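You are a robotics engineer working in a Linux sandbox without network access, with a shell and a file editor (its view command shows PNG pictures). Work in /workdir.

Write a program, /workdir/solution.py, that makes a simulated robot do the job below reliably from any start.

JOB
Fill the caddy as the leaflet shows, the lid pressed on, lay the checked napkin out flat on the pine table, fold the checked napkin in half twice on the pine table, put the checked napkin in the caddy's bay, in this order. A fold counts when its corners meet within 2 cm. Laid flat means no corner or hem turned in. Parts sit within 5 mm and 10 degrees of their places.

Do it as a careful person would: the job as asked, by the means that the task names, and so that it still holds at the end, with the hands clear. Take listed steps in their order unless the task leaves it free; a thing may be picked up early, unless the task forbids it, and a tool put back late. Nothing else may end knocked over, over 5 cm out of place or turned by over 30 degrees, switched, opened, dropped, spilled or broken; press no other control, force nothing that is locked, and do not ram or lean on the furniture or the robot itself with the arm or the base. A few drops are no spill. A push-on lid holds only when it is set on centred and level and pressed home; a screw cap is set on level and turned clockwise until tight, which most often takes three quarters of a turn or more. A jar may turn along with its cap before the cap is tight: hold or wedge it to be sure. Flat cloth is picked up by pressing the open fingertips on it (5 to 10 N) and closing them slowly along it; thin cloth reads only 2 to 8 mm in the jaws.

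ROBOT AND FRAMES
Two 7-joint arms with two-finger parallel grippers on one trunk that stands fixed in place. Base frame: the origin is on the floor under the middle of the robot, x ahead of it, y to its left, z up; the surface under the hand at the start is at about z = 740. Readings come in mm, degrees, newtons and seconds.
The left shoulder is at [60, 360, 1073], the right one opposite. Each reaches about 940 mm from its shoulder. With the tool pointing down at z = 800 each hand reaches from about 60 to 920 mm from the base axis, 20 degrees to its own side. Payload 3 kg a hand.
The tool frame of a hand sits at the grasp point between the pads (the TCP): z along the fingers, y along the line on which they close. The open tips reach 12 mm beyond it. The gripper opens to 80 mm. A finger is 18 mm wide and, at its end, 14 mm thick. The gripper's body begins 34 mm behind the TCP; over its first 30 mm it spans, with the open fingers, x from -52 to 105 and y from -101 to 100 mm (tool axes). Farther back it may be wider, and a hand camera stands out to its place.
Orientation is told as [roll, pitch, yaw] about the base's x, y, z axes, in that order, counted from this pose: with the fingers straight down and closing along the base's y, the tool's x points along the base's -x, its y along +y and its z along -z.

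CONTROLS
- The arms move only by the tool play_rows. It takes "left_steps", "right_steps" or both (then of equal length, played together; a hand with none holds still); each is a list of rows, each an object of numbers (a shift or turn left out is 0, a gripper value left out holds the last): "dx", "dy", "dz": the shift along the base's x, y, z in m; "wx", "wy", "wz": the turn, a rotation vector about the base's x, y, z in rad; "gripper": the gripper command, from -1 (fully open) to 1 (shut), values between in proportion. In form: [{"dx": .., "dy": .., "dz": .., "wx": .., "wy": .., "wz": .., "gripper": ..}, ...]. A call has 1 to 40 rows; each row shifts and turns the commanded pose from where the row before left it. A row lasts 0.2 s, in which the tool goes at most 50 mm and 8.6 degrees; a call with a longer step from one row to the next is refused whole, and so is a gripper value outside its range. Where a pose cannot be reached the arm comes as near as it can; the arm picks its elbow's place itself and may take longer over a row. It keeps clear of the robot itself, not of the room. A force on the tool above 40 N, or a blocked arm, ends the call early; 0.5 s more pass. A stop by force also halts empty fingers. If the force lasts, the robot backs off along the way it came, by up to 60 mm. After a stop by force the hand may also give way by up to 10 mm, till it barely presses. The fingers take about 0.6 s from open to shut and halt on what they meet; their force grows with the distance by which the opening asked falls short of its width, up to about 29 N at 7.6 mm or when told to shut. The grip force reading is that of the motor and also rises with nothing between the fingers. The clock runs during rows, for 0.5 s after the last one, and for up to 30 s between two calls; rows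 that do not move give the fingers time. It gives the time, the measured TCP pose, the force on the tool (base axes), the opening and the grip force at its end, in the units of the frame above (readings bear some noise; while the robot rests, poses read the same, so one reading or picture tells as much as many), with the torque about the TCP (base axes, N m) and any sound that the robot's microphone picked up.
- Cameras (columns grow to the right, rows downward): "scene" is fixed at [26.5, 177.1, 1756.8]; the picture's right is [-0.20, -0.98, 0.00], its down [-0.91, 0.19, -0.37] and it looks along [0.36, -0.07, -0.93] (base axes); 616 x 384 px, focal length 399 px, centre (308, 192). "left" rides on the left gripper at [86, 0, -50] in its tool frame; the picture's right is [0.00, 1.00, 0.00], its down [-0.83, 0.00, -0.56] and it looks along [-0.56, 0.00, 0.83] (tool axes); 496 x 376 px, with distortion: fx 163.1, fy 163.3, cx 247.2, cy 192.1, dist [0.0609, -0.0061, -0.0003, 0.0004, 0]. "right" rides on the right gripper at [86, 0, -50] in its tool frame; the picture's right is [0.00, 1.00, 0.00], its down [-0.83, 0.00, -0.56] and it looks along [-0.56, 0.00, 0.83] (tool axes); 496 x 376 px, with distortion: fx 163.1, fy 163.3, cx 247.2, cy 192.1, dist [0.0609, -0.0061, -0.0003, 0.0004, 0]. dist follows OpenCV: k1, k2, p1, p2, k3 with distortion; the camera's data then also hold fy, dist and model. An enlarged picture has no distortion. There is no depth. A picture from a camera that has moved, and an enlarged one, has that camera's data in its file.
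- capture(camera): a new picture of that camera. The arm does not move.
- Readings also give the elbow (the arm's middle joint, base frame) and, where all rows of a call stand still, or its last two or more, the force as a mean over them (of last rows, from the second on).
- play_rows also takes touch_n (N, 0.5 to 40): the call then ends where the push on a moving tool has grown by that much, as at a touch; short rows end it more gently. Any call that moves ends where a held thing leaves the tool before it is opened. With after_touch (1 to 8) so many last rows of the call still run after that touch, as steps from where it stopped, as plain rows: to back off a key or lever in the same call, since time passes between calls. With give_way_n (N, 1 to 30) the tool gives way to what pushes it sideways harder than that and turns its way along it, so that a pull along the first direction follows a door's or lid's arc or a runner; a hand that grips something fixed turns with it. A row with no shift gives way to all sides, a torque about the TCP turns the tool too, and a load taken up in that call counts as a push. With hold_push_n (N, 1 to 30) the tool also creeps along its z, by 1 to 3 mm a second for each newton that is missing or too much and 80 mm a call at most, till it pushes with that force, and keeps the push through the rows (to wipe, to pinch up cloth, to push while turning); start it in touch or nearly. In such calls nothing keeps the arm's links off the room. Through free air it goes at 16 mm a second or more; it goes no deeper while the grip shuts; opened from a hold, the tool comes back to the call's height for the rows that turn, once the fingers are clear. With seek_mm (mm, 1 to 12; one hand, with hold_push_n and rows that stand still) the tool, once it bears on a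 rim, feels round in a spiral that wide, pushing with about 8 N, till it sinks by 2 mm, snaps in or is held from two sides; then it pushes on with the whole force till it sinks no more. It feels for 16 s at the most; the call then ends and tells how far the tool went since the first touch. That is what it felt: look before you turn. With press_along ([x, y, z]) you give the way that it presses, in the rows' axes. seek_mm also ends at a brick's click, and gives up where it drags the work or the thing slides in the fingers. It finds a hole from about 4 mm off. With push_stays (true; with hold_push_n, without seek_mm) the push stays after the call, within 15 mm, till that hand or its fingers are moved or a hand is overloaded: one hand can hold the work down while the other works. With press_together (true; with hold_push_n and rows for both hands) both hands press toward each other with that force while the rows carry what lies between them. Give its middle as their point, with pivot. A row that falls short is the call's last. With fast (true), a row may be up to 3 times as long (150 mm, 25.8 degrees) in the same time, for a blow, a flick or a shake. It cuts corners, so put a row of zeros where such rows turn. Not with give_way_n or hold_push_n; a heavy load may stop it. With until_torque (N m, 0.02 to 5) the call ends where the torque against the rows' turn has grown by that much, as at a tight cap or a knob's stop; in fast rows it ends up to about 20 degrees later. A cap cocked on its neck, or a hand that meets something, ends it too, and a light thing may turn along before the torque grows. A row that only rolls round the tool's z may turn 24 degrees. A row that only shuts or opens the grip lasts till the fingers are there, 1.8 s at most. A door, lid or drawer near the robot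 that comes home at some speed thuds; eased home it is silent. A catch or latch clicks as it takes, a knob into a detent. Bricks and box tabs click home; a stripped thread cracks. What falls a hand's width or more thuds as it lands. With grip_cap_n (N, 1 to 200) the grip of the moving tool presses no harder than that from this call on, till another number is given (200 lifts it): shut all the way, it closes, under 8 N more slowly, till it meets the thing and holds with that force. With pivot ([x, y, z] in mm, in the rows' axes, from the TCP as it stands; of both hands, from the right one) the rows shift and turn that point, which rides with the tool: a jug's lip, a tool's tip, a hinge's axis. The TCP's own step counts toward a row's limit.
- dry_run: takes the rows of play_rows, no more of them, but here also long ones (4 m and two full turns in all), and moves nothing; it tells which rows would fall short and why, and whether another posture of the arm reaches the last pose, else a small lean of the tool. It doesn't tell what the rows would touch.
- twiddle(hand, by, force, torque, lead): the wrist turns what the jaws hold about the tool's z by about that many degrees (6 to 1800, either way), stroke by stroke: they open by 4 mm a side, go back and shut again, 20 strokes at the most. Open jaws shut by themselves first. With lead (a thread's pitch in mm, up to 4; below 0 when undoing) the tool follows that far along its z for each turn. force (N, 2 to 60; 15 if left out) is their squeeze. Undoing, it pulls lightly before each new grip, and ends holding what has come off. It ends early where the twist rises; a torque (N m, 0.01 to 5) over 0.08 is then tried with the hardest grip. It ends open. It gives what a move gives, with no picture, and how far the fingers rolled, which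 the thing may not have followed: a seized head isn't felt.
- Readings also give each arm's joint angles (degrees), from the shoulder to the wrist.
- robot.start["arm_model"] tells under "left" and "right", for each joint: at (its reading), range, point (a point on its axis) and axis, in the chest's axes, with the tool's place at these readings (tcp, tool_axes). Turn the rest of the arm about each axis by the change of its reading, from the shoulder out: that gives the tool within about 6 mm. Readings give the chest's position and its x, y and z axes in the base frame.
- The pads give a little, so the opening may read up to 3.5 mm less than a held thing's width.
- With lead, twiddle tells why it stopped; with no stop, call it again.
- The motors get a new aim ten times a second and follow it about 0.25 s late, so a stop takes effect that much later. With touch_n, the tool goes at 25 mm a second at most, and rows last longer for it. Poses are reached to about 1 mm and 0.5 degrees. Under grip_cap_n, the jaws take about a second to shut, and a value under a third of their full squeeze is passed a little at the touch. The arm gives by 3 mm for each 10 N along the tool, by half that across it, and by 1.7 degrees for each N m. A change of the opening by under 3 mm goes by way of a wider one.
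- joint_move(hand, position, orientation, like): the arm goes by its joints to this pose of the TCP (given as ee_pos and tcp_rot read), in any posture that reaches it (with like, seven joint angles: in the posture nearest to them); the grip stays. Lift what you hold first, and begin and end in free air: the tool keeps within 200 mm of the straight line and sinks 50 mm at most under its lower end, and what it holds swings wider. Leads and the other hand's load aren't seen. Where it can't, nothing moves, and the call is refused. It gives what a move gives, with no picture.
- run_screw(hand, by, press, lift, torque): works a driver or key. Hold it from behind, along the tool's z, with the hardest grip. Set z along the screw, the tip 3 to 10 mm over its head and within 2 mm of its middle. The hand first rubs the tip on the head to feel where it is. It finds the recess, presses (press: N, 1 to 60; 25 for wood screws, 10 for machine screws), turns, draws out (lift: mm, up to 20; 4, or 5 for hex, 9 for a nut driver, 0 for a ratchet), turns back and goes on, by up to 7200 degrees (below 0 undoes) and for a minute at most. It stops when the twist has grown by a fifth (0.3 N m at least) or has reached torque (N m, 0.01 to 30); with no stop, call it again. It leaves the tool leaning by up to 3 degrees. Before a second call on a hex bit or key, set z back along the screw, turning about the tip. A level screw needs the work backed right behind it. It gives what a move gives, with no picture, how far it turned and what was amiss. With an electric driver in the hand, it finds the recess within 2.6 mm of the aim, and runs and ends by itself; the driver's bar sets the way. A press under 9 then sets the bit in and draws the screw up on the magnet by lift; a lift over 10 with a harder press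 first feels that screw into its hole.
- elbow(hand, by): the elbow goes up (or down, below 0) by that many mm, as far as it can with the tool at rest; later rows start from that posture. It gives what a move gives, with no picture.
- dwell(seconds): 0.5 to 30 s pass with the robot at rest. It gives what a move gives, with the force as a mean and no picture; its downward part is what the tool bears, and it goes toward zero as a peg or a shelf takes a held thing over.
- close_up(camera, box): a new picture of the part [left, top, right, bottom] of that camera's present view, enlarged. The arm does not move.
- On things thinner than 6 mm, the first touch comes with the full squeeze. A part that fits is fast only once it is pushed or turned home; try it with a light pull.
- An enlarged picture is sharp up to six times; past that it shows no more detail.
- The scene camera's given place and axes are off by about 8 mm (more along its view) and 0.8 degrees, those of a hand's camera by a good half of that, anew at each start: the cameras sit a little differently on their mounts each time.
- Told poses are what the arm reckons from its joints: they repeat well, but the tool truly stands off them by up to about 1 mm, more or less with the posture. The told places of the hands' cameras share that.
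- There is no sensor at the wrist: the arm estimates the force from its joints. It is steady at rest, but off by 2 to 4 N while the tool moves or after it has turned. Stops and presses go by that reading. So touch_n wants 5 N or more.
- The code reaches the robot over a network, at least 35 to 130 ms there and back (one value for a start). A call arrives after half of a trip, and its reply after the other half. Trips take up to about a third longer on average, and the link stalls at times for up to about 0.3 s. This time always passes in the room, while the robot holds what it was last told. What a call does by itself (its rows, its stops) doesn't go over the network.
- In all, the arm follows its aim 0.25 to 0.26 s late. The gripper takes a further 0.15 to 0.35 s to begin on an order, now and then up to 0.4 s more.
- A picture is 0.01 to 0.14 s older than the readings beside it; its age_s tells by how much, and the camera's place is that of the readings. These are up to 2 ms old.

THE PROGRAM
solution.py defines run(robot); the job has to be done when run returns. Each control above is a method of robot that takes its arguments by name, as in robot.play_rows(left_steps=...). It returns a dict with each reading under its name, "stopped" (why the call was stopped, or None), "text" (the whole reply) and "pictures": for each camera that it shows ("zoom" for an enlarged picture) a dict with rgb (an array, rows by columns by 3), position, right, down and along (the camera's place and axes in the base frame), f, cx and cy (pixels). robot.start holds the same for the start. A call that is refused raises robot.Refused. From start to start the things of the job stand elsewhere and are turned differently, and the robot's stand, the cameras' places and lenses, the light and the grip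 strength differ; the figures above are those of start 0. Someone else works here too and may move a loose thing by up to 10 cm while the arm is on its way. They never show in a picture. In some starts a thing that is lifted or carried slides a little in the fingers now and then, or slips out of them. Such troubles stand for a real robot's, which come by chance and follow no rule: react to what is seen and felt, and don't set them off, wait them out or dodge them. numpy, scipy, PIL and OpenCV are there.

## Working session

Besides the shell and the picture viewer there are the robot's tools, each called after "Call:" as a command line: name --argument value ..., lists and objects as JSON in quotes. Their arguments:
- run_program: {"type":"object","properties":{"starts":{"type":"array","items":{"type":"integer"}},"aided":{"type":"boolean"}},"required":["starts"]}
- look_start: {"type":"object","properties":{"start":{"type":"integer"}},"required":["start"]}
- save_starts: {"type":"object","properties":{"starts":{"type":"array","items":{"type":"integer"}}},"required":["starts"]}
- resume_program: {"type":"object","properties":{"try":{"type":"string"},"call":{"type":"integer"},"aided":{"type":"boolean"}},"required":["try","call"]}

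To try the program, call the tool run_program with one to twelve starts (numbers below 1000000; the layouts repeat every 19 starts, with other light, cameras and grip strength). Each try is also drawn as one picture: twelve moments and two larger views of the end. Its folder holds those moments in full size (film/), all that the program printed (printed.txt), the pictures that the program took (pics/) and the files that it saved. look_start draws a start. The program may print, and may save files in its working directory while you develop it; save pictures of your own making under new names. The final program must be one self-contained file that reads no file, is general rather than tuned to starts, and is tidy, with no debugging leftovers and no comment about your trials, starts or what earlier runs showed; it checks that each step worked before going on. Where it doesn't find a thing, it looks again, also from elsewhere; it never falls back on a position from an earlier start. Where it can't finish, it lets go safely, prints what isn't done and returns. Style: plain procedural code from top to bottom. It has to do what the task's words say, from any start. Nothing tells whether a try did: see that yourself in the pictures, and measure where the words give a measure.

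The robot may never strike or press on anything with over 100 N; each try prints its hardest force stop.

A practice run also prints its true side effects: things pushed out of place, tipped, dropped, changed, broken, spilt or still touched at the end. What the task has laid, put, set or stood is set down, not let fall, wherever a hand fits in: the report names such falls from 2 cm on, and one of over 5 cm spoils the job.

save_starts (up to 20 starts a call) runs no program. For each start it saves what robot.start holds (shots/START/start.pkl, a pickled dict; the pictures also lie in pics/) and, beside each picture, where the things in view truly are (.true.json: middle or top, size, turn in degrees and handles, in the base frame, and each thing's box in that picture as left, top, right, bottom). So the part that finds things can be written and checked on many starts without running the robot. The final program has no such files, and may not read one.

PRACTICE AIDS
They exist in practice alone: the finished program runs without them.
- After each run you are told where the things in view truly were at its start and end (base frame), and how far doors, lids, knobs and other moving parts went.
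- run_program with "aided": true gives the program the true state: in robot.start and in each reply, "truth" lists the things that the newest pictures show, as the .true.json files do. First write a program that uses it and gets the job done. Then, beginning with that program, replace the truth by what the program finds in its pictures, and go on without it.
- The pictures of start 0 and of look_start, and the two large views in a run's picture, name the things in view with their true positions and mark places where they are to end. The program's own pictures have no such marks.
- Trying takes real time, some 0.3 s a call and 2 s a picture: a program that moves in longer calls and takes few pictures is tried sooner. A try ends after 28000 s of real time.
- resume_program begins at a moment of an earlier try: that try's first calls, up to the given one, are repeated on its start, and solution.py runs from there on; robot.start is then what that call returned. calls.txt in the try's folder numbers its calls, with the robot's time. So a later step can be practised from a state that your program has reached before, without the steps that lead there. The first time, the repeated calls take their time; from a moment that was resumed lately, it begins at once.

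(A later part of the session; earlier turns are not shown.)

```bash
cd /workdir && cat f/60_fill.py
```

```text
# ---------------------------------------------------------------- filling the caddy

PARTS = (*SHAKERS, 'pot', 'lid')
WELL_FLOOR = TABLE + 6
LID_OVERLAP = 8.0
GRIP_HEIGHT = dict.fromkeys(SHAKERS, 50.0) | {'pot': 37.0, 'lid': 27.0}
GRIP_WIDTH = dict.fromkeys(SHAKERS, 32.0) | {'pot': 42.0, 'lid': 15.0}


def wells_middle():
    return at_height(from_frame([WELLS['pot'][0], 0.0], state['caddy']), WELL_TOP)


def free_wells():
    return tuple(name for name in WELLS if name not in state['placed'])


def seat(name):
    """Where the part's base belongs."""
    if name == 'lid':
        return seat('pot') + (HEIGHT['pot'] - LID_OVERLAP) * UP
    return at_height(from_frame(WELLS[name][:2], state['caddy']), WELL_FLOOR)


def known_parts():
    return state['loose'] | {name: (seat(name), UP) for name in state['placed']}


def find_caddy(hand):
    """Look for the caddy from above, from one place after another."""
    for eye in ((460, -110, 1100), (460, 130, 1100), (460, -330, 1100), (640, -110, 1110)):
        turned = tool(0 if hand == 'right' else -40, 20 if eye[0] < 600 else 0)
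        go(way_to(hand, eye - turned @ CAMERA_ON_TOOL, turned))
        caddy, match = spot_caddy(wide_view(hand), free_wells())
        log('spot caddy', caddy, match)  #D
        if match > 0.38:
            state['caddy'] = caddy
            return
    raise GiveUp('the caddy was not found')


def calibrate(hand):
    """See the wells from three sides, and fit both the caddy's place and how the camera sits on its mount."""
    make_room_for(hand)
    sides = {'right': ((-55, 330, 22), (10, 170, 12), (95, 220, 25)), 'left': ((-45, 330, 32), (5, 220, 35), (55, 260, 40))}
    for attempt in range(3):
        if attempt or 'caddy' not in state:
            find_caddy(hand)
        middle, views = wells_middle(), []
        for swing, distance, slant in sides[hand]:
            go(way_to(hand, *viewpoint(hand, middle, bearing(hand, middle) + swing, distance, slant), 80))
            views.append(close_view(hand, middle, 125))
        guesses = [spot_caddy(view, free_wells(), state['caddy'])[0] for view in views]
        caddy, share = fit_caddy(views, guesses, free_wells(), calibrate=True)
        log('calibrated', hand, caddy, share, state['mount'][hand])  #D
        keep('cal', views=views)  #D
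        if share > 0.4:
            state['caddy'], state['wood'][hand] = caddy, wood_colour(views, caddy)
            return
        state['mount'][hand] = np.zeros(6)
    raise GiveUp(f'the {hand} camera could not be set right on the caddy')


def confirm_caddy(hand, guess):
    """Refine the caddy's place from where the hand is; tells whether it is about there."""
    view = close_view(hand, at_height(from_frame([WELLS['pot'][0], 0.0], guess), WELL_TOP), 130)
    caddy, share = fit_caddy([view], [guess], free_wells())
    log('confirm', caddy - state['caddy'], share)  #D
    keep('re', views=[view])  #D
    if share > 0.3:
        state['caddy'] = caddy
    return share > 0.3


def refind_caddy(hand):
    """Look at the caddy from above, and find it anew if it has been moved."""
    for swing in (0, 40, -40):
        middle = (at_height(state['caddy'], WELL_TOP) + wells_middle()) / 2
        go(way_to(hand, *viewpoint(hand, middle, bearing(hand, middle) + swing, 330, 22), clear=TABLE + 160))
        if confirm_caddy(hand, state['caddy']) or confirm_caddy(hand, spot_caddy(wide_view(hand), free_wells(), state['caddy'])[0]):
            return
    raise GiveUp('the caddy was not found again')


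def survey(thorough, shun):
    """Find the parts that are not yet in the caddy, from a row of places, or two rows if thorough."""
    hand, views = 'right', []
    make_room_for(hand)
    if thorough:
        refind_caddy(hand)
    middle = state['caddy'][:2]
    for reach_out, pitch in ((60, 5), (-160, 15))[not thorough:]:
        for side in sorted((-190, 0, 190), key=lambda side: side * (middle[1] - position(hand)[1])):
            eye = np.array([max(middle[0] + reach_out, 340), middle[1] + side, 1080])
            go(way_to(hand, eye - tool(0, pitch) @ CAMERA_ON_TOOL, tool(0, pitch), 80))
            views += [as_view(call('close_up', camera=hand, box=box)['pictures']['zoom'], hand)
                      for box in ([0, 20, 290, 240], [206, 20, 496, 240])]
    keep('survey', views=views)  #D
    state['survey'] = views
    state['loose'] = spot_parts(views, [name for name in PARTS if name not in state['placed']], middle,
                                [seat(name) for name in state['placed']] + shun)
    for name, pose in state['loose'].items(): log('survey', name, *pose)  #D


def is_part(views, name, base, axis, least, sunk=0.0):
    """Whether the views show this part at this pose, rather than nothing or another shaker."""
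    scores = {other: part_scores(views, other, base[None], axis[None], 2.0, sunk)[0]
              for other in (SHAKERS if name in SHAKERS else [name])}
    log('   is', name, np.array(list(scores.values())))  #D
    return scores[name] > max(least, max(scores.values()) - 0.1) and base[2] > TABLE - 5


def inspect(hand, name, base, axis):
    """Look at a part closely from two sides; gives the views and the part's pose."""
    middle, views = middle_of(name, base, axis), []
    facing, now = bearing(hand, middle), heading(orientation(hand)[:, 1]) - 90
    for swing in sorted((-40, 40), key=lambda swing: abs(wrap(facing + swing - now))):
        go(way_to(hand, *viewpoint(hand, middle, facing + swing, 215, 33), 80))
        views.append(close_view(hand, middle, 62))
    fits = part_candidates(views, name, floor_grid(middle[:2] - 48, middle[:2] + 49, 4.0))
    base, axis, _ = max(fits + [fit_part(views, name, base, axis, 5.0, 1.5)],
                        key=lambda fit: fit[2] - 0.003 * np.linalg.norm(middle_of(name, *fit[:2]) - middle))
    base, axis, _ = fit_part(views, name, base, axis, 2.5, 0.6)
    log('inspect', name, base, axis, _)  #D
    keep('insp', views=views, name=name, base=base, axis=axis)  #D
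    return views, base, axis


def hand_points(gap):
    """Points on the fingers, and points under the gripper's body, in the tool's axes."""
    fingers = [(x, side * (gap / 2 + out * (14 + (12 - z) / 4)), z)
               for x in (-9, 0, 9) for side in (-1, 1) for out in (0, 0.5, 1) for z in (12, 0, -12, -24)]
    body = [(x, y, z) for x in np.linspace(-52, 105, 12) for y in np.linspace(-101, 101, 15) for z in (-34, -64)]
    return np.array(fingers), np.array(body)


def clearance(points, ignore=()):
    """The least distance from these points to the table, the caddy and the parts."""
    local = to_frame(points, state['caddy'])
    wall = np.abs((np.abs(local - BAY) - 107.5).max(1)) - 3.5
    block = np.maximum((np.abs(local) - CADDY_HALF).max(1), local[:, 0] + 75)
    gaps = [points[:, 2] - TABLE, np.maximum(wall, points[:, 2] - TABLE - 30), np.maximum(block, points[:, 2] - WELL_TOP)]
    for name, (base, axis) in known_parts().items():
        if name not in ignore:
            rise = (points - base) @ axis
            away = np.linalg.norm(points - base - rise[:, None] * axis, axis=1)
            gaps.append(np.maximum(away - CYLINDER[name][0], np.abs(rise - HEIGHT[name] / 2) - HEIGHT[name] / 2))
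    return np.min(gaps)


def cloth_under(points):
    """The share of these places that the survey shows covered by the napkin's red checks."""
    layers = [(view, *sample(view, project(view, at_height(points, TABLE + 20)[None]))) for view in state['survey']]
    return min((likeness(colour, view['hand'])['red'].mean() for view, colour, inside in layers if inside.all()), default=0.0)


def grip_point(name, base, axis, turned):
    """Where the tool takes the part; one that lies is taken a little above its axis."""
    return base + GRIP_HEIGHT[name] * axis - turned[:, 2] * (4 if axis[2] < 0.6 else 0)


def holds_for(hand, name, base, axis, lean=None):
    """Clear ways to hold the part at this pose, the easiest first: (cost, place, orientation).

    The lean is the angle between the tool and the part's axis, about the line on which the fingers close;
    it is given for a part that is already held."""
    leans = [lean] if lean is not None else (0, 10, -10, 20, -20) if axis[2] >= 0.6 else (75, 70, 80) if name in SHAKERS else (65, 68)
    along_axis = Rotation.align_vectors([axis], [UP])[0].as_matrix()
    fingers, body = hand_points(GRIP_WIDTH[name] + (22 if lean is None else 10))
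    holds = []
    for angle in leans:
        for yaw in range(0, 360, 5 if axis[2] < 0.6 else 10):
            turned = along_axis @ tool(yaw, angle)
            place = grip_point(name, base, axis, turned)
            spots = place + np.concatenate([fingers, body]) @ turned.T
            room = clearance(spots, {name})
            if room > 1 and turned[2, 2] < -0.15:
                ease = abs(wrap(heading(turned[:, 1]) - 90 - bearing(hand, place)))
                holds.append((2 * reach_strain(hand, place, turned) + 1.5 * abs(angle - leans[0]) + 0.1 * ease
                              + 4 * max(0, 12 - room) + 60 * cloth_under(spots[:len(fingers)]), place, turned))
    return sorted((hold for hold in holds if hold[0] < 200), key=lambda hold: hold[0])


def reachable_hold(hand, holds):
    for cost, place, turned in holds[:40]:
        if in_reach(way_to(hand, place + 70 * UP, turned) + [{hand: (place - 4 * UP,)}]):
            log('   hold', hand, cost, turned[:, 2])  #D
            return turned
    return None


def hands_for(name):
    """The hands that have a clear hold on the part, and if possible also at its seat; the right one is preferred."""
    holds = {hand: holds_for(hand, name, *state['loose'][name]) for hand in HANDS}
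    hands = sorted((hand for hand in HANDS if holds[hand]), key=lambda hand: holds[hand][0][0] + 20 * (hand == 'left'))
    return [hand for hand in hands if holds_for(hand, name, seat(name), UP)] or hands


def grips(hand, name):
    return abs(opening(hand) - GRIP_WIDTH[name] + 0.5) < 4


def pick_part(hand, name):
    """Take the part from where it was seen; tells whether the hand holds it."""
    make_room_for(hand)
    views, base, axis = inspect(hand, name, *state['loose'].pop(name))
    if not is_part(views, name, base, axis, 0.45):
        return False
    turned = reachable_hold(hand, holds_for(hand, name, base, axis))
    if turned is None:
        state['loose'][name] = (base, axis)
        return False
    gap, back = GRIP_WIDTH[name] + 22, -turned[:, 2]
    if not travel(hand, grip_point(name, base, axis, turned) + 48 * back, turned, 80):
        return False
    views.append(close_view(hand, middle_of(name, base, axis), 50))
    keep('fin', views=views, name=name, base=base, axis=axis)  #D
    log('   still', part_scores(views[-1:], name, base[None], axis[None], 2.5)[0])  #D
    if part_scores(views[-1:], name, base[None], axis[None], 2.5)[0] < 0.35:
        return False
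    base, axis, _ = fit_pose(views, name, base, axis, 1.5, 0.0 if axis[2] > 0.9999 else 2.0, 0.6)
    log('final', name, base, axis, _)  #D
    state['near'] = min(state['near'], middle_of(name, base, axis)[0])
    place = grip_point(name, base, axis, turned)
    go([{hand: (None, None, gap)}, {hand: (place + 28 * back, turned)}], step=12)
    move(hand, place, turned, touch_n=8)
    if np.linalg.norm(position(hand) - place) < 6:
        set_gap([hand], 0)
        if grips(hand, name):
            state['held'] = ((base - position(hand)) @ orientation(hand) * [1, 0, 1], unit(axis @ orientation(hand) * [1, 0, 1]))
            return True
        set_gap([hand], gap)
    move(hand, position(hand) + 60 * back, step=20)
    return False


def check_grip(hand, name):
    """See whether the held part has slid in the fingers, and if so note where it is now."""
    place, turned = position(hand), orientation(hand)
    base, axis = state['held']
    view = close_view(hand, place + turned @ middle_of(name, base, axis), 55)
    view.update(told=((view['told'][0] - place) @ turned, view['told'][1] @ turned), floor=-np.inf)
    before = part_scores([view], name, base[None], axis[None], 1.5)[0]
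    base, axis, score = fit_pose([view], name, base, axis, np.array([2.0, 0.3, 5.0]), np.array([0.0, 4.0, 0.0]), 0.8)
    log('grip', name, before, score, base - state['held'][0], axis - state['held'][1])  #D
    keep('held', views=[view], name=name)  #D
    if score > before + 0.08 and np.linalg.norm(base - state['held'][0]) > 4:
        state['held'] = (base, axis)


def carry_height(name, start, end):
    """How high the held part's base must be to pass over all that lies between two places."""
    way = np.linspace(start[:2], end[:2], 30)
    tops = [base[2] + HEIGHT[other] for other, (base, _) in known_parts().items()
            if np.linalg.norm(way - base[:2], axis=1).min() < 65]
    return max(tops + [TABLE + 30]) + 12


def carry(hand, name, target):
    """Bring the held part, upright, over the target; gives the tool's orientation there, or None."""
    lean = np.degrees(np.arctan2(state['held'][1][0], -state['held'][1][2]))
    turned = reachable_hold(hand, holds_for(hand, name, target, UP, lean)) if grips(hand, name) else None
    if turned is None:
        return None
    slant = max(abs(lean), np.degrees(np.arccos(min(1.0, -orientation(hand)[2, 2]))))
    height = carry_height(name, position(hand), target) + GRIP_HEIGHT[name] + 1.2 * max(0, slant - 15)
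    arrived = (move(hand, at_height(position(hand), max(height, position(hand)[2])), step=20)
               and go(way_to(hand, at_height(target - turned @ state['held'][0], height), turned, clear=height), step=30))
    return turned if arrived and grips(hand, name) else None


def lower_part(hand, name, target, turned, depth):
    """Lower the held part onto the target, which lies this deep in its hole; tells whether it got there."""
    place = target - turned @ state['held'][0]
    move(hand, place + (depth + 14) * UP, turned, step=20)
    move(hand, place + (depth + 13) * UP, turned)
    move(hand, place - 8 * UP, turned, touch_n=7)
    if depth and grips(hand, name) and position(hand)[2] > place[2] + 3.5 and 'snap' not in state['reading']['text']:
        call('play_rows', **{hand + '_steps': [row()] * 5}, press_along=[0, 0, -1], seek_mm=4, hold_push_n=25 if name == 'lid' else 10)
    log('lowered', name, position(hand) - place)  #D
    if grips(hand, name) and position(hand)[2] < place[2] + (6 if depth > LID_OVERLAP else 14):
        return True
    move(hand, position(hand) + 30 * UP, step=15)
    return False


def let_go(hand, name):
    set_gap([hand], GRIP_WIDTH[name] + 10)
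    clear = position(hand) - 45 * orientation(hand)[:, 2]
    go([{hand: (clear,)}, {hand: (clear + 25 * UP, None, 80)}], step=20)


def seat_part(hand, name):
    """Carry the held part to its seat, set it in and let go; tells whether that was done."""
    for _ in range(3):
        turned = carry(hand, name, seat(name))
        if turned is None:
            return False
        if not confirm_caddy(hand, state['caddy']):
            refind_caddy(hand)
            continue
        if name != 'lid':
            check_grip(hand, name)
        if lower_part(hand, name, seat(name), turned, LID_OVERLAP if name == 'lid' else WELL_TOP - WELL_FLOOR):
            let_go(hand, name)
            return True
    return False


def free_spots():
    """Places in the bay and beside the caddy where no part stands."""
    spots = [at_height(from_frame(BAY + (10, side), state['caddy']), WELL_FLOOR) for side in (0, 60, -60)]
    spots += [at_height(state['caddy'][:2] + way, TABLE) for way in ((0, -220), (200, 0))]
    return [spot for spot in spots if all(np.linalg.norm((base - spot)[:2]) > 55 for base, _ in known_parts().values())]


def lay_aside(hand, turned):
    """Lay what the hand holds down at a free place."""
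    spot = free_spots()[0]
    move(hand, at_height(position(hand), max(TABLE + 140, position(hand)[2])), step=20)
    go(way_to(hand, spot + 75 * UP, turned, clear=TABLE + 140), step=30)
    move(hand, spot + 14 * UP, touch_n=7)
    release([hand], opening(hand) + 14)


def stand_aside(hand, name):
    """Stand the held part where it can be taken afresh, or else lay it there."""
    taken_with = orientation(hand)
    for spot in free_spots():
        turned = carry(hand, name, spot)
        if turned is not None and lower_part(hand, name, spot, turned, 0):
            state['loose'][name] = (spot, UP)
            return let_go(hand, name)
    if grips(hand, name):
        lay_aside(hand, taken_with)


def press_lid(hand):
    """Press on the knob with shut fingers; tells whether the lid then stands as low as when it is home."""
    home = seat('lid') + (HEIGHT['lid'] + 12) * UP
    turned = reachable_hold(hand, holds_for(hand, 'lid', seat('lid'), UP))
    if turned is None or not go([{hand: (home + 30 * UP, turned, 0)}, {hand: (home + 18 * UP,)}], step=20):
        return False
    if not move(hand, home - 6 * UP, touch_n=6) or state['reading']['stopped']:
        call('play_rows', **{hand + '_steps': [row()] * 8}, press_along=[0, 0, -1], hold_push_n=25)
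    height = position(hand)[2] - home[2]
    log('lid height', height)  #D
    go([{hand: (home + 40 * UP,)}, {hand: (home + 70 * UP, None, 80)}], step=20)
    return abs(height) < 3.5


def sits_right(hand, name):
    """Whether the part is seen upright in its well, from where the hand is or else from two sides."""
    sunk = WELL_TOP - WELL_FLOOR
    return (is_part([close_view(hand, seat(name) + 0.7 * HEIGHT[name] * UP, 50)], name, seat(name), UP, 0.45, sunk)
            or is_part(inspect(hand, name, seat(name), UP)[0], name, seat(name), UP, 0.4, sunk))


def clear_round(name):
    """Move the nearest other loose part out of the gripper's way; tells whether one stood close."""
    middle = middle_of(name, *state['loose'][name])
    gaps = {other: np.linalg.norm(middle_of(other, *pose) - middle) for other, pose in state['loose'].items() if other != name}
    other = min((other for other in gaps if gaps[other] < 140 and hands_for(other)), key=gaps.get, default=None)
    hand = other and hands_for(other)[0]
    if other and pick_part(hand, other):
        stand_aside(hand, other)
    return other is not None


def shift_by_ends(name):
    """Take a part that lies against a wall by its two ends, and lay it where there is room round it."""
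    base, axis = state['loose'].pop(name)
    gap = HEIGHT[name] + 15
    for rise, hand, quarter in itertools.product((8, 18), HANDS[::-1], (-90, 90)):
        place, turned = middle_of(name, base, axis) + rise * UP, tool(heading(axis) + quarter)
        if clearance(place + np.concatenate(hand_points(gap)) @ turned.T) > 0.5 and reach_strain(hand, place, turned) < 15:
            make_room_for(hand)
            if travel(hand, place + 50 * UP, turned, gap):
                move(hand, place, touch_n=8)
                set_gap([hand], 0)
                ways = [tool(yaw + quarter) for yaw in (180, 135, 225, 90, 270)]
                lay_aside(hand, min(ways, key=lambda way: reach_strain(hand, free_spots()[0], way)))
            return


def fill_caddy():
    state['near'] = state['caddy'][0] - 190
    for name in PARTS:
        shun = []
        for attempt in range(10):
            if name not in state['loose']:
                survey(attempt > 1, shun if attempt % 2 == 0 else [])
            last_seen = middle_of(name, *state['loose'].setdefault(name, (seat(name), UP)))
            hands = hands_for(name)
            if not hands:
                if not clear_round(name):
                    shift_by_ends(name)
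                continue
            hand = hands[attempt // 3 % len(hands)]
            if not pick_part(hand, name):
                shun = [last_seen]
            elif not seat_part(hand, name):
                stand_aside(hand, name)
            elif press_lid(hand) if name == 'lid' else sits_right(hand, name):
                state['placed'].append(name)
                break
        else:
            raise GiveUp(f'the {name} is not in its place in the caddy')
```

```bash
cd /workdir && cat f/05_debug.py f/30_cam.py f/70_cloth_vis.py f/85_begin.py f/90_main.py
```

```text
import time  #D
def log(*a):  #D
    with open('log.txt', 'a') as f: print('%6.1f' % state['reading']['t'], *[str(np.round(np.array(x, float), 2).tolist()).replace(' ', '') if isinstance(x, (np.ndarray, float, np.floating)) else x for x in a], file=f)  #D
def note(control, reply):  #D
    state['n'] = state.get('n', 0) + 1  #D
    if 'truth' in reply: state.setdefault('truth', {}).update({t['name']: t for t in reply['truth']})  #D
    if control == 'dry_run':  #D
        if any('fall short' in k for k in reply): log('   dry', reply['text'][:200].replace('\n', ' '))  #D
    elif 'left_ee_pos' in reply and control != 'close_up':  #D
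        extra = {k: v for k, v in reply.items() if not k.startswith(('left_', 'right_', 'chest')) and 'joints allow' not in k and k not in ('t', 'text', 'pictures', 'truth', 'stopped')}  #D
        s = ' '.join('%s%s%s F%s g%s' % (h[0].upper(), reply[h + '_ee_pos'], reply[h + '_tcp_rot'], reply[h + '_contact_force'], '%s j%d,%d,%d' % (reply[h + '_finger_gap'], *reply[h + '_joint angles'][:3])) for h in ('left', 'right') if np.abs(np.subtract(state.get('was' + h, 0), reply[h + '_ee_pos'] + [reply[h + '_finger_gap']])).max() > 0.9)  #D
        for h in ('left', 'right'): state['was' + h] = reply[h + '_ee_pos'] + [reply[h + '_finger_gap']]  #D
        log('   #%d' % state['n'], s.replace(', ', ','), (reply['stopped'] or '').split(';')[0].replace('stopped in ', '').replace('the force on the tool', 'force')[:90], extra or '', *[l for l in reply['text'].split('\n') if l.startswith('heard')])  #D
def keep(tag, **data):  #D
    import pickle; state['kept'] = state.get('kept', 0) + 1  #D
    def slim(x): return {k: slim(v) for k, v in x.items() if k != 'colour'} if isinstance(x, dict) else [slim(v) for v in x] if isinstance(x, list) else x  #D
    pickle.dump(slim(dict(data, state={k: v for k, v in state.items() if k not in ('robot', 'reading')})), open('k%02d_%s.pkl' % (state['kept'], tag), 'wb'))  #D
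def cloth_log(tag):  #D
    n = state.get('truth', {}).get('checked napkin', {})  #D
    log('TRUE', tag, str(np.array(n.get('own_corners', [])).astype(int).tolist()).replace(', ', ','), n.get('lies_open'), n.get('top_z'))  #D
def peek(tag):  #D
    call('close_up', camera='left', box=[60, 60, 436, 345]); cloth_log(tag); log(opening('left'), opening('right'))  #D
# ---------------------------------------------------------------- pictures

def as_view(picture, hand):
    """A picture as logarithms of its colours, with the camera's told place."""
    colour = np.log(cv2.GaussianBlur(picture['rgb'].astype(np.float32), (0, 0), 0.7) + 8)
    return {'hand': hand, 'colour': colour, 'focus': picture['f'], 'centre': np.array([picture['cx'], picture['cy']]),
            'told': (np.array(picture['position'], float),
                     np.array([picture['right'], picture['down'], picture['along']], float)),
            'rgb': picture['rgb'],  #D
            }


def camera_pose(view, mount=None):
    """The camera's place and axes, corrected by how it sits on its mount (a shift and a turn)."""
    mount = state['mount'][view['hand']] if mount is None else mount
    place, axes = view['told']
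    return place + mount[:3] @ axes, Rotation.from_rotvec(mount[3:], degrees=True).as_matrix() @ axes


def project(view, points):
    place, axes = camera_pose(view)
    local = (np.asarray(points, float) - place) @ axes.T
    return view['centre'] + view['focus'] * local[..., :2] / np.maximum(local[..., 2:], 1.0)


def rays(view, pixels, mount=None):
    place, axes = camera_pose(view, mount)
    return place, at_height((pixels - view['centre']) / view['focus'], 1.0) @ axes


def on_plane(view, pixels, z, mount=None):
    place, way = rays(view, pixels, mount)
    return place + way * ((z - place[2]) / way[..., 2])[..., None]


def sample(view, pixels, image=None):
    """The picture's values at these pixels, and which of the pixels lie inside it."""
    image = view['colour'] if image is None else image
    grid = (pixels - 0.5).astype(np.float32).reshape(pixels.shape[0], -1, 2)
    values = cv2.remap(image, grid, None, cv2.INTER_LINEAR, borderMode=cv2.BORDER_REPLICATE)
    inside = (pixels > 1).all(-1) & (pixels[..., 0] < image.shape[1] - 1) & (pixels[..., 1] < image.shape[0] - 1)
    return values.reshape(pixels.shape[:-1] + image.shape[2:]), inside


def floor_grid(low, high, cell):
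    """Points of a map whose rows run along x and whose columns run along y."""
    return np.stack(np.meshgrid(np.arange(low[0], high[0], cell), np.arange(low[1], high[1], cell), indexing='ij'), -1)


def tints(colour):
    """How much redder than green, and how much greener than blue."""
    return colour[..., 0] - colour[..., 1], colour[..., 1] - colour[..., 2]


def ramp(value, low, high):
    """0 at low, 1 at high, and in proportion between them."""
    return np.clip((value - low) / (high - low), 0, 1)


def likeness(colour, hand):
    """How grey, red, yellow and butter-pale a colour is, each from 0 to 1, judged against the table's wood."""
    glare = ramp(colour[..., :2].min(-1), 5.49, 5.54) * ramp(colour[..., 1] - state['wood'][hand][1], 0.08, 0.16)
    colour = colour - state['wood'][hand]
    red, yellow = tints(colour)
    like = {'grey': ramp(yellow, -0.12, -0.2) * ramp(red, 0.1, 0.0), 'red': ramp(red, 0.25, 0.5),
            'yellow': ramp(yellow - 1.3 * red, 0.1, 0.2) * ramp(yellow, -0.3, -0.2)}
    washed_out = ramp(red, -0.05, -0.12) * ramp(colour[..., 1], -0.15, 0.05)
    return like | {'pale': np.maximum(like['yellow'], washed_out) * ramp(yellow, 0.5, 0.3), 'glare': glare}


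def find_edges(view, points, normals, reach, weights=(1.0, 0.0, 0.0)):
    """Pixels of the clearest colour step within reach of each point, along its normal, and the steps' heights."""
    offsets = np.arange(-reach - 1.5, reach + 1.6, 0.25)
    pixels = project(view, points[:, None] + normals[:, None] * offsets[:, None])
    colour, inside = sample(view, pixels)
    channels = np.stack([np.exp(colour).mean(-1) / np.exp(colour).mean((1, 2))[:, None], *tints(colour)], -1)
    step = np.linalg.norm((channels[:, 8:] - channels[:, :-8]) * weights, axis=-1)
    best = np.argmax(step * (1 - 0.5 * (offsets[4:-4] / (reach + 1)) ** 2), 1)
    index = np.arange(len(points))
    sound = inside.all(1) & (best > 0) & (best < step.shape[1] - 1)
    return pixels[index, best + 4], step[index, best] * sound


def wide_view(hand):
    """All that the hand's camera sees clear of the fingers."""
    return as_view(call('close_up', camera=hand, box=[80, 0, 416, 240])['pictures']['zoom'], hand)


def close_view(hand, point, radius):
    """An enlarged picture of a ball round the point."""
    focus, centre = state['lens'][hand]
    turned = orientation(hand)
    right, down, along = (turned @ np.array([[0, 1, 0], [-0.83, 0, -0.56], [-0.56, 0, 0.83]]).T).T
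    way = point - position(hand) - turned @ CAMERA_ON_TOOL
    depth = max(way @ along, 30.0)
    size = np.array([248.0, 188.0])
    half = size * np.clip(1.15 * focus * radius * np.linalg.norm(way) / depth ** 2 / 188, 0.17, 0.72)
    middle = np.clip(centre + focus * np.array([way @ right, way @ down]) / depth,
                     half, 2 * size - half)
    box = [int(value) for value in (*(middle - half), *(middle + half))]
    return as_view(call('close_up', camera=hand, box=box)['pictures']['zoom'], hand)


def viewpoint(hand, point, yaw, distance, slant):
    """A pose, in reach if there is one, from which the camera sees the point slanting so far from straight down."""
    poses = []
    for swing in (0, 15, -15, 30, -30):
        eye = point + distance * (np.cos(np.radians(slant)) * UP - np.sin(np.radians(slant)) * at_height(toward(yaw + swing), 0))
        for pitch in np.array([0, 10, -10, 20]) + 25 - slant:
            turned = tool(yaw + swing, pitch)
            place = eye - turned @ CAMERA_ON_TOOL
            poses.append((reach_strain(hand, place, turned) + 0.01 * len(poses), place, turned))
    return min(poses, key=lambda pose: pose[0])[1:]


# ---------------------------------------------------------------- finding the napkin

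NAPKIN = 320.0
CHECK = NAPKIN / 14
CLOTH_TOP = TABLE + 1.5


def disc(radius):
    return cv2.getStructuringElement(cv2.MORPH_ELLIPSE, (2 * radius + 1, 2 * radius + 1))


def napkin_map(view, middle, half, raised=0.0, in_bay=False):
    """The napkin as seen from above, in cells of 1 mm, or None: its mask, its outline and how red it is."""
    low = np.round(middle[:2]) - half
    grid = floor_grid(low, low + 2 * half, 1.0)
    pixels = project(view, at_height(grid, CLOTH_TOP + raised))
    colour, seen = sample(view, pixels)
    for z in (TABLE + 30,) if in_bay else (TABLE, TABLE + 30, TABLE + 70):
        local = to_frame(on_plane(view, pixels, z), state['caddy'])
        if in_bay:
            seen &= np.abs(local - BAY).max(-1) < 125
        else:
            seen &= (np.abs(local) - CADDY_HALF).max(-1) > 2 if z < TABLE + 50 else np.abs(local - WELLS['chili'][:2]).max(-1) > 22
    red, yellow = tints(colour)
    checks = cv2.morphologyEx((seen & (red - yellow > 0.45)).astype(np.uint8), cv2.MORPH_OPEN, disc(1))
    around = seen & (cv2.dilate(checks, disc(22)) == 0) & (cv2.dilate(checks, disc(50)) > 0)
    within = (cv2.morphologyEx(checks, cv2.MORPH_CLOSE, disc(10)) > 0) & (cv2.dilate(checks, disc(2)) == 0)
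    if within.sum() < 300 or around.sum() < 300:
        return None
    pale = yellow < (np.median(yellow[around]) + np.median(yellow[within])) / 2
    mask = seen & (pale | (red - yellow > 0.3)) & (cv2.dilate(checks, disc(24)) > 0)
    mask = cv2.morphologyEx(cv2.morphologyEx(mask.astype(np.uint8), cv2.MORPH_CLOSE, disc(1)), cv2.MORPH_OPEN, disc(2))
    outline = max(cv2.findContours(mask, cv2.RETR_EXTERNAL, cv2.CHAIN_APPROX_NONE)[0], key=cv2.contourArea)
    mask = cv2.drawContours(np.zeros_like(mask), [outline], -1, 1, -1)
    free = cv2.erode(seen.astype(np.uint8), disc(3), borderValue=0)[outline[:, 0, 1], outline[:, 0, 0]] > 0
    return {'low': low, 'mask': mask.astype(np.float32), 'outline': outline[:, 0, ::-1] + low, 'free': free, 'redness': red,
            'middle': grid[mask > 0].mean(0), 'share': cv2.contourArea(outline) / NAPKIN ** 2}


def map_values(cloth, layer, points):
    cells = (points - cloth['low'])[..., ::-1].astype(np.float32)
    return cv2.remap(cloth[layer], cells.reshape(len(cells), -1, 2), None, cv2.INTER_LINEAR).reshape(points.shape[:-1])


def corner_scores(cloth, frames):
    """How much each frame (x, y, turn of the diagonal, skew, two stretches) looks like a true corner, from 0 to 1.

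    A true corner has two straight hems, and checks that begin at them. Also tells whether they begin with a red
    stripe, going along the clockwise hem and along the other."""
    ways = [frames[:, 4 + k, None] * toward(frames[:, 2] + side * (45 + frames[:, 3])).T for k, side in enumerate((-1, 1))]

    def values(layer, spots):
        return map_values(cloth, layer, frames[:, None, :2] + spots[:, :1] * ways[0][:, None] + spots[:, 1:] * ways[1][:, None])

    squares = floor_grid((0, 0), (4, 4), 1).reshape(-1, 2)
    squares = np.repeat(squares[squares.sum(1) < 5], 4, 0)
    redness = values('redness', (squares + np.resize([[0.25, 0.25], [0.25, 0.75], [0.75, 0.25], [0.75, 0.75]], squares.shape)) * CHECK / 2)
    redness = (redness - redness.mean(1, keepdims=True)) / (redness.std(1, keepdims=True) + 0.02)
    stripes = np.array([[0, 0], [0, 1], [1, 0], [1, 1]])
    dyed = ((squares + stripes[:, None]) % 2).sum(-1)
    pattern = np.array([0.0, 0.2, 1.0])[dyed]
    pattern = (pattern - pattern.mean(1, keepdims=True)) / pattern.std(1, keepdims=True)
    match = redness @ pattern.T / len(squares)
    along = np.arange(3.0, 40.0, 3.0)
    hem = lambda off: np.concatenate([np.c_[along, 0 * along + off], np.c_[0 * along + off, along]])
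    edges = (values('mask', hem(2.5)) - values('mask', hem(-2.5))).reshape(len(frames), 2, -1).mean(2)
    return np.maximum(match.max(1), 0) * np.sqrt(np.maximum(edges, 0).prod(1)), stripes[match.argmax(1)]


def fit_corner(cloth, tip, inward):
    random = np.random.default_rng(1)
    mean, spread = np.array([*tip, inward, 0, 1, 1]), np.array([4, 4, 8, 4, 0.05, 0.05])
    for _ in range(9):
        frames = mean + spread * random.normal(size=(250, 6))
        scores, _ = corner_scores(cloth, frames)
        scores -= 0.0005 * frames[:, 3] ** 2 + 2 * ((frames[:, 4:] - 1) ** 2).sum(1)
        best = frames[np.argsort(-scores)[:20]]
        mean, spread = best.mean(0), 0.3 * spread + 0.8 * best.std(0)
    score, dyed = corner_scores(cloth, mean[None])
    return {'tip': mean[:2], 'inward': mean[2], 'score': score[0], 'dyed': dyed[0], 'frame': mean}


def outline_corners(cloth):
    """The outline's sharp bends, each fitted as a corner, the truest first."""
    points, arm = cloth['outline'].astype(float), 22
    ahead, behind = np.roll(points, -arm, 0) - points, np.roll(points, arm, 0) - points
    ahead, behind = (way / np.maximum(np.linalg.norm(way, axis=1, keepdims=True), 1) for way in (ahead, behind))
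    inward = ahead + behind
    sharp = (ahead * behind).sum(1) - 2 * (map_values(cloth, 'mask', (points + 6 * inward)[:, None])[:, 0] < 0.5)
    corners = []
    while sharp.max() > -0.72 and len(corners) < 12:
        best = np.argmax(sharp)
        corners.append(fit_corner(cloth, points[best] - 2 * unit(inward[best]), heading(inward[best])))
        sharp[np.linalg.norm(points - points[best], axis=1) < 22] = -2
    return sorted(corners, key=lambda corner: -corner['score'])


def four_sides(cloth):
    """Corners of the straight-sided figure that the outline follows: near right, near left, far left, far right."""
    points = cloth['outline'].astype(np.float32)
    centre, _, angle = cv2.minAreaRect(points)
    local = (points - centre) @ np.array([toward(wrap(angle, 90)), toward(wrap(angle, 90) + 90)]).T
    local /= np.abs(local).max(0)
    lines = []
    for axis, sign in ((1, -1), (0, -1), (1, 1), (0, 1)):
        side = points[sign * local[:, axis] > 1.15 * np.abs(local[:, 1 - axis])]
        dx, dy, x, y = cv2.fitLine(side if len(side) > 1 else points, cv2.DIST_L1, 0, 0.01, 0.01).ravel()
        lines.append([-dy, dx, dx * y - dy * x])
    lines = np.array(lines, float)
    return np.array([np.linalg.lstsq(lines[[k, k - 3], :2], lines[[k, k - 3], 2], rcond=None)[0] for k in range(4)])


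def side_lengths(corners):
    """Near, left, far and right."""
    return np.linalg.norm(corners - np.roll(corners, -1, 0), axis=1)


def off_outline(cloth, points):
    """How far each of these points is from the cloth's outline."""
    return np.linalg.norm(np.asarray(points)[:, None] - cloth['outline'], axis=-1).min(1)


def unevenness(cloth, corners):
    """How far the outline strays from the straight sides between these corners."""
    return off_outline(cloth, np.linspace(corners, np.roll(corners, -1, 0), 30).reshape(-1, 2)).max()


def weave_evenness(cloth, corners):
    """How evenly the checks run between these corners: near 1 on one smooth layer, near 0 where a flap lies on top."""
    width, length = side_lengths(corners).reshape(2, 2).mean(0)
    shares = floor_grid((14, 14), (max(length, 60) - 14, max(width, 60) - 14), 1.0) / (length, width)
    near, far = (corners[right] + shares[..., 1:] * (corners[left] - corners[right]) for right, left in ((0, 1), (3, 2)))
    redness = map_values(cloth, 'redness', near + shares[..., :1] * (far - near))
    least = 1.0
    for steps in np.indices(redness.shape):
        waves = [cv2.blur((redness - redness.mean()) * wave(2 * np.pi * steps / CHECK), (23, 23)) for wave in (np.cos, np.sin)]
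        strength = np.hypot(*waves)[11:-11, 11:-11]
        least = min(least, strength.min() / (np.median(strength) + 1e-6))
    return least


def begin(robot):
    lenses = {hand: robot.start['pictures'][hand] for hand in HANDS}
    state.update(robot=robot, reading=robot.start, placed=[], loose={}, wood={}, mount={hand: np.zeros(6) for hand in HANDS},
                 lens={hand: (lens['f'], np.array([lens['cx'], lens['cy']])) for hand, lens in lenses.items()})


def let_go_safely(hand):
    """Lower whatever the hand still holds until it touches, and open the hand."""
    if opening(hand) > 0.9 and state['reading'][hand + '_finger_force'] > 10:
        move(hand, at_height(position(hand), PRESS_HEIGHT + 8), touch_n=7)
        release([hand], min(80, opening(hand) + 20))


def run(robot):
    begin(robot)
    try:
        calibrate('right')
        calibrate('left')
        state['first caddy'] = state['caddy']
        fill_caddy()
        log('FILLED', state['near'], work_corner())  #D
        state['napkin'] = work_corner() + 150
        state['near'] = min(state['near'], look_at_napkin()['outline'][:, 0].min())
        for attempt in range(4):
            if attempt:
                unfold()
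            cloth = lay_flat()
            log('FLAT')  #D
            cloth = fold_twice(cloth)
            if cloth and put_in_bay(cloth):
                break
        else:
            raise GiveUp('the napkin is not folded and in the bay')
        log('DONE')  #D
    except (GiveUp, robot.Refused) as reason:
        print('Not done:', reason)
        log('GIVEUP', reason)  #D
        for hand in HANDS:
            let_go_safely(hand)
    for hand in HANDS:
        park(hand)
```

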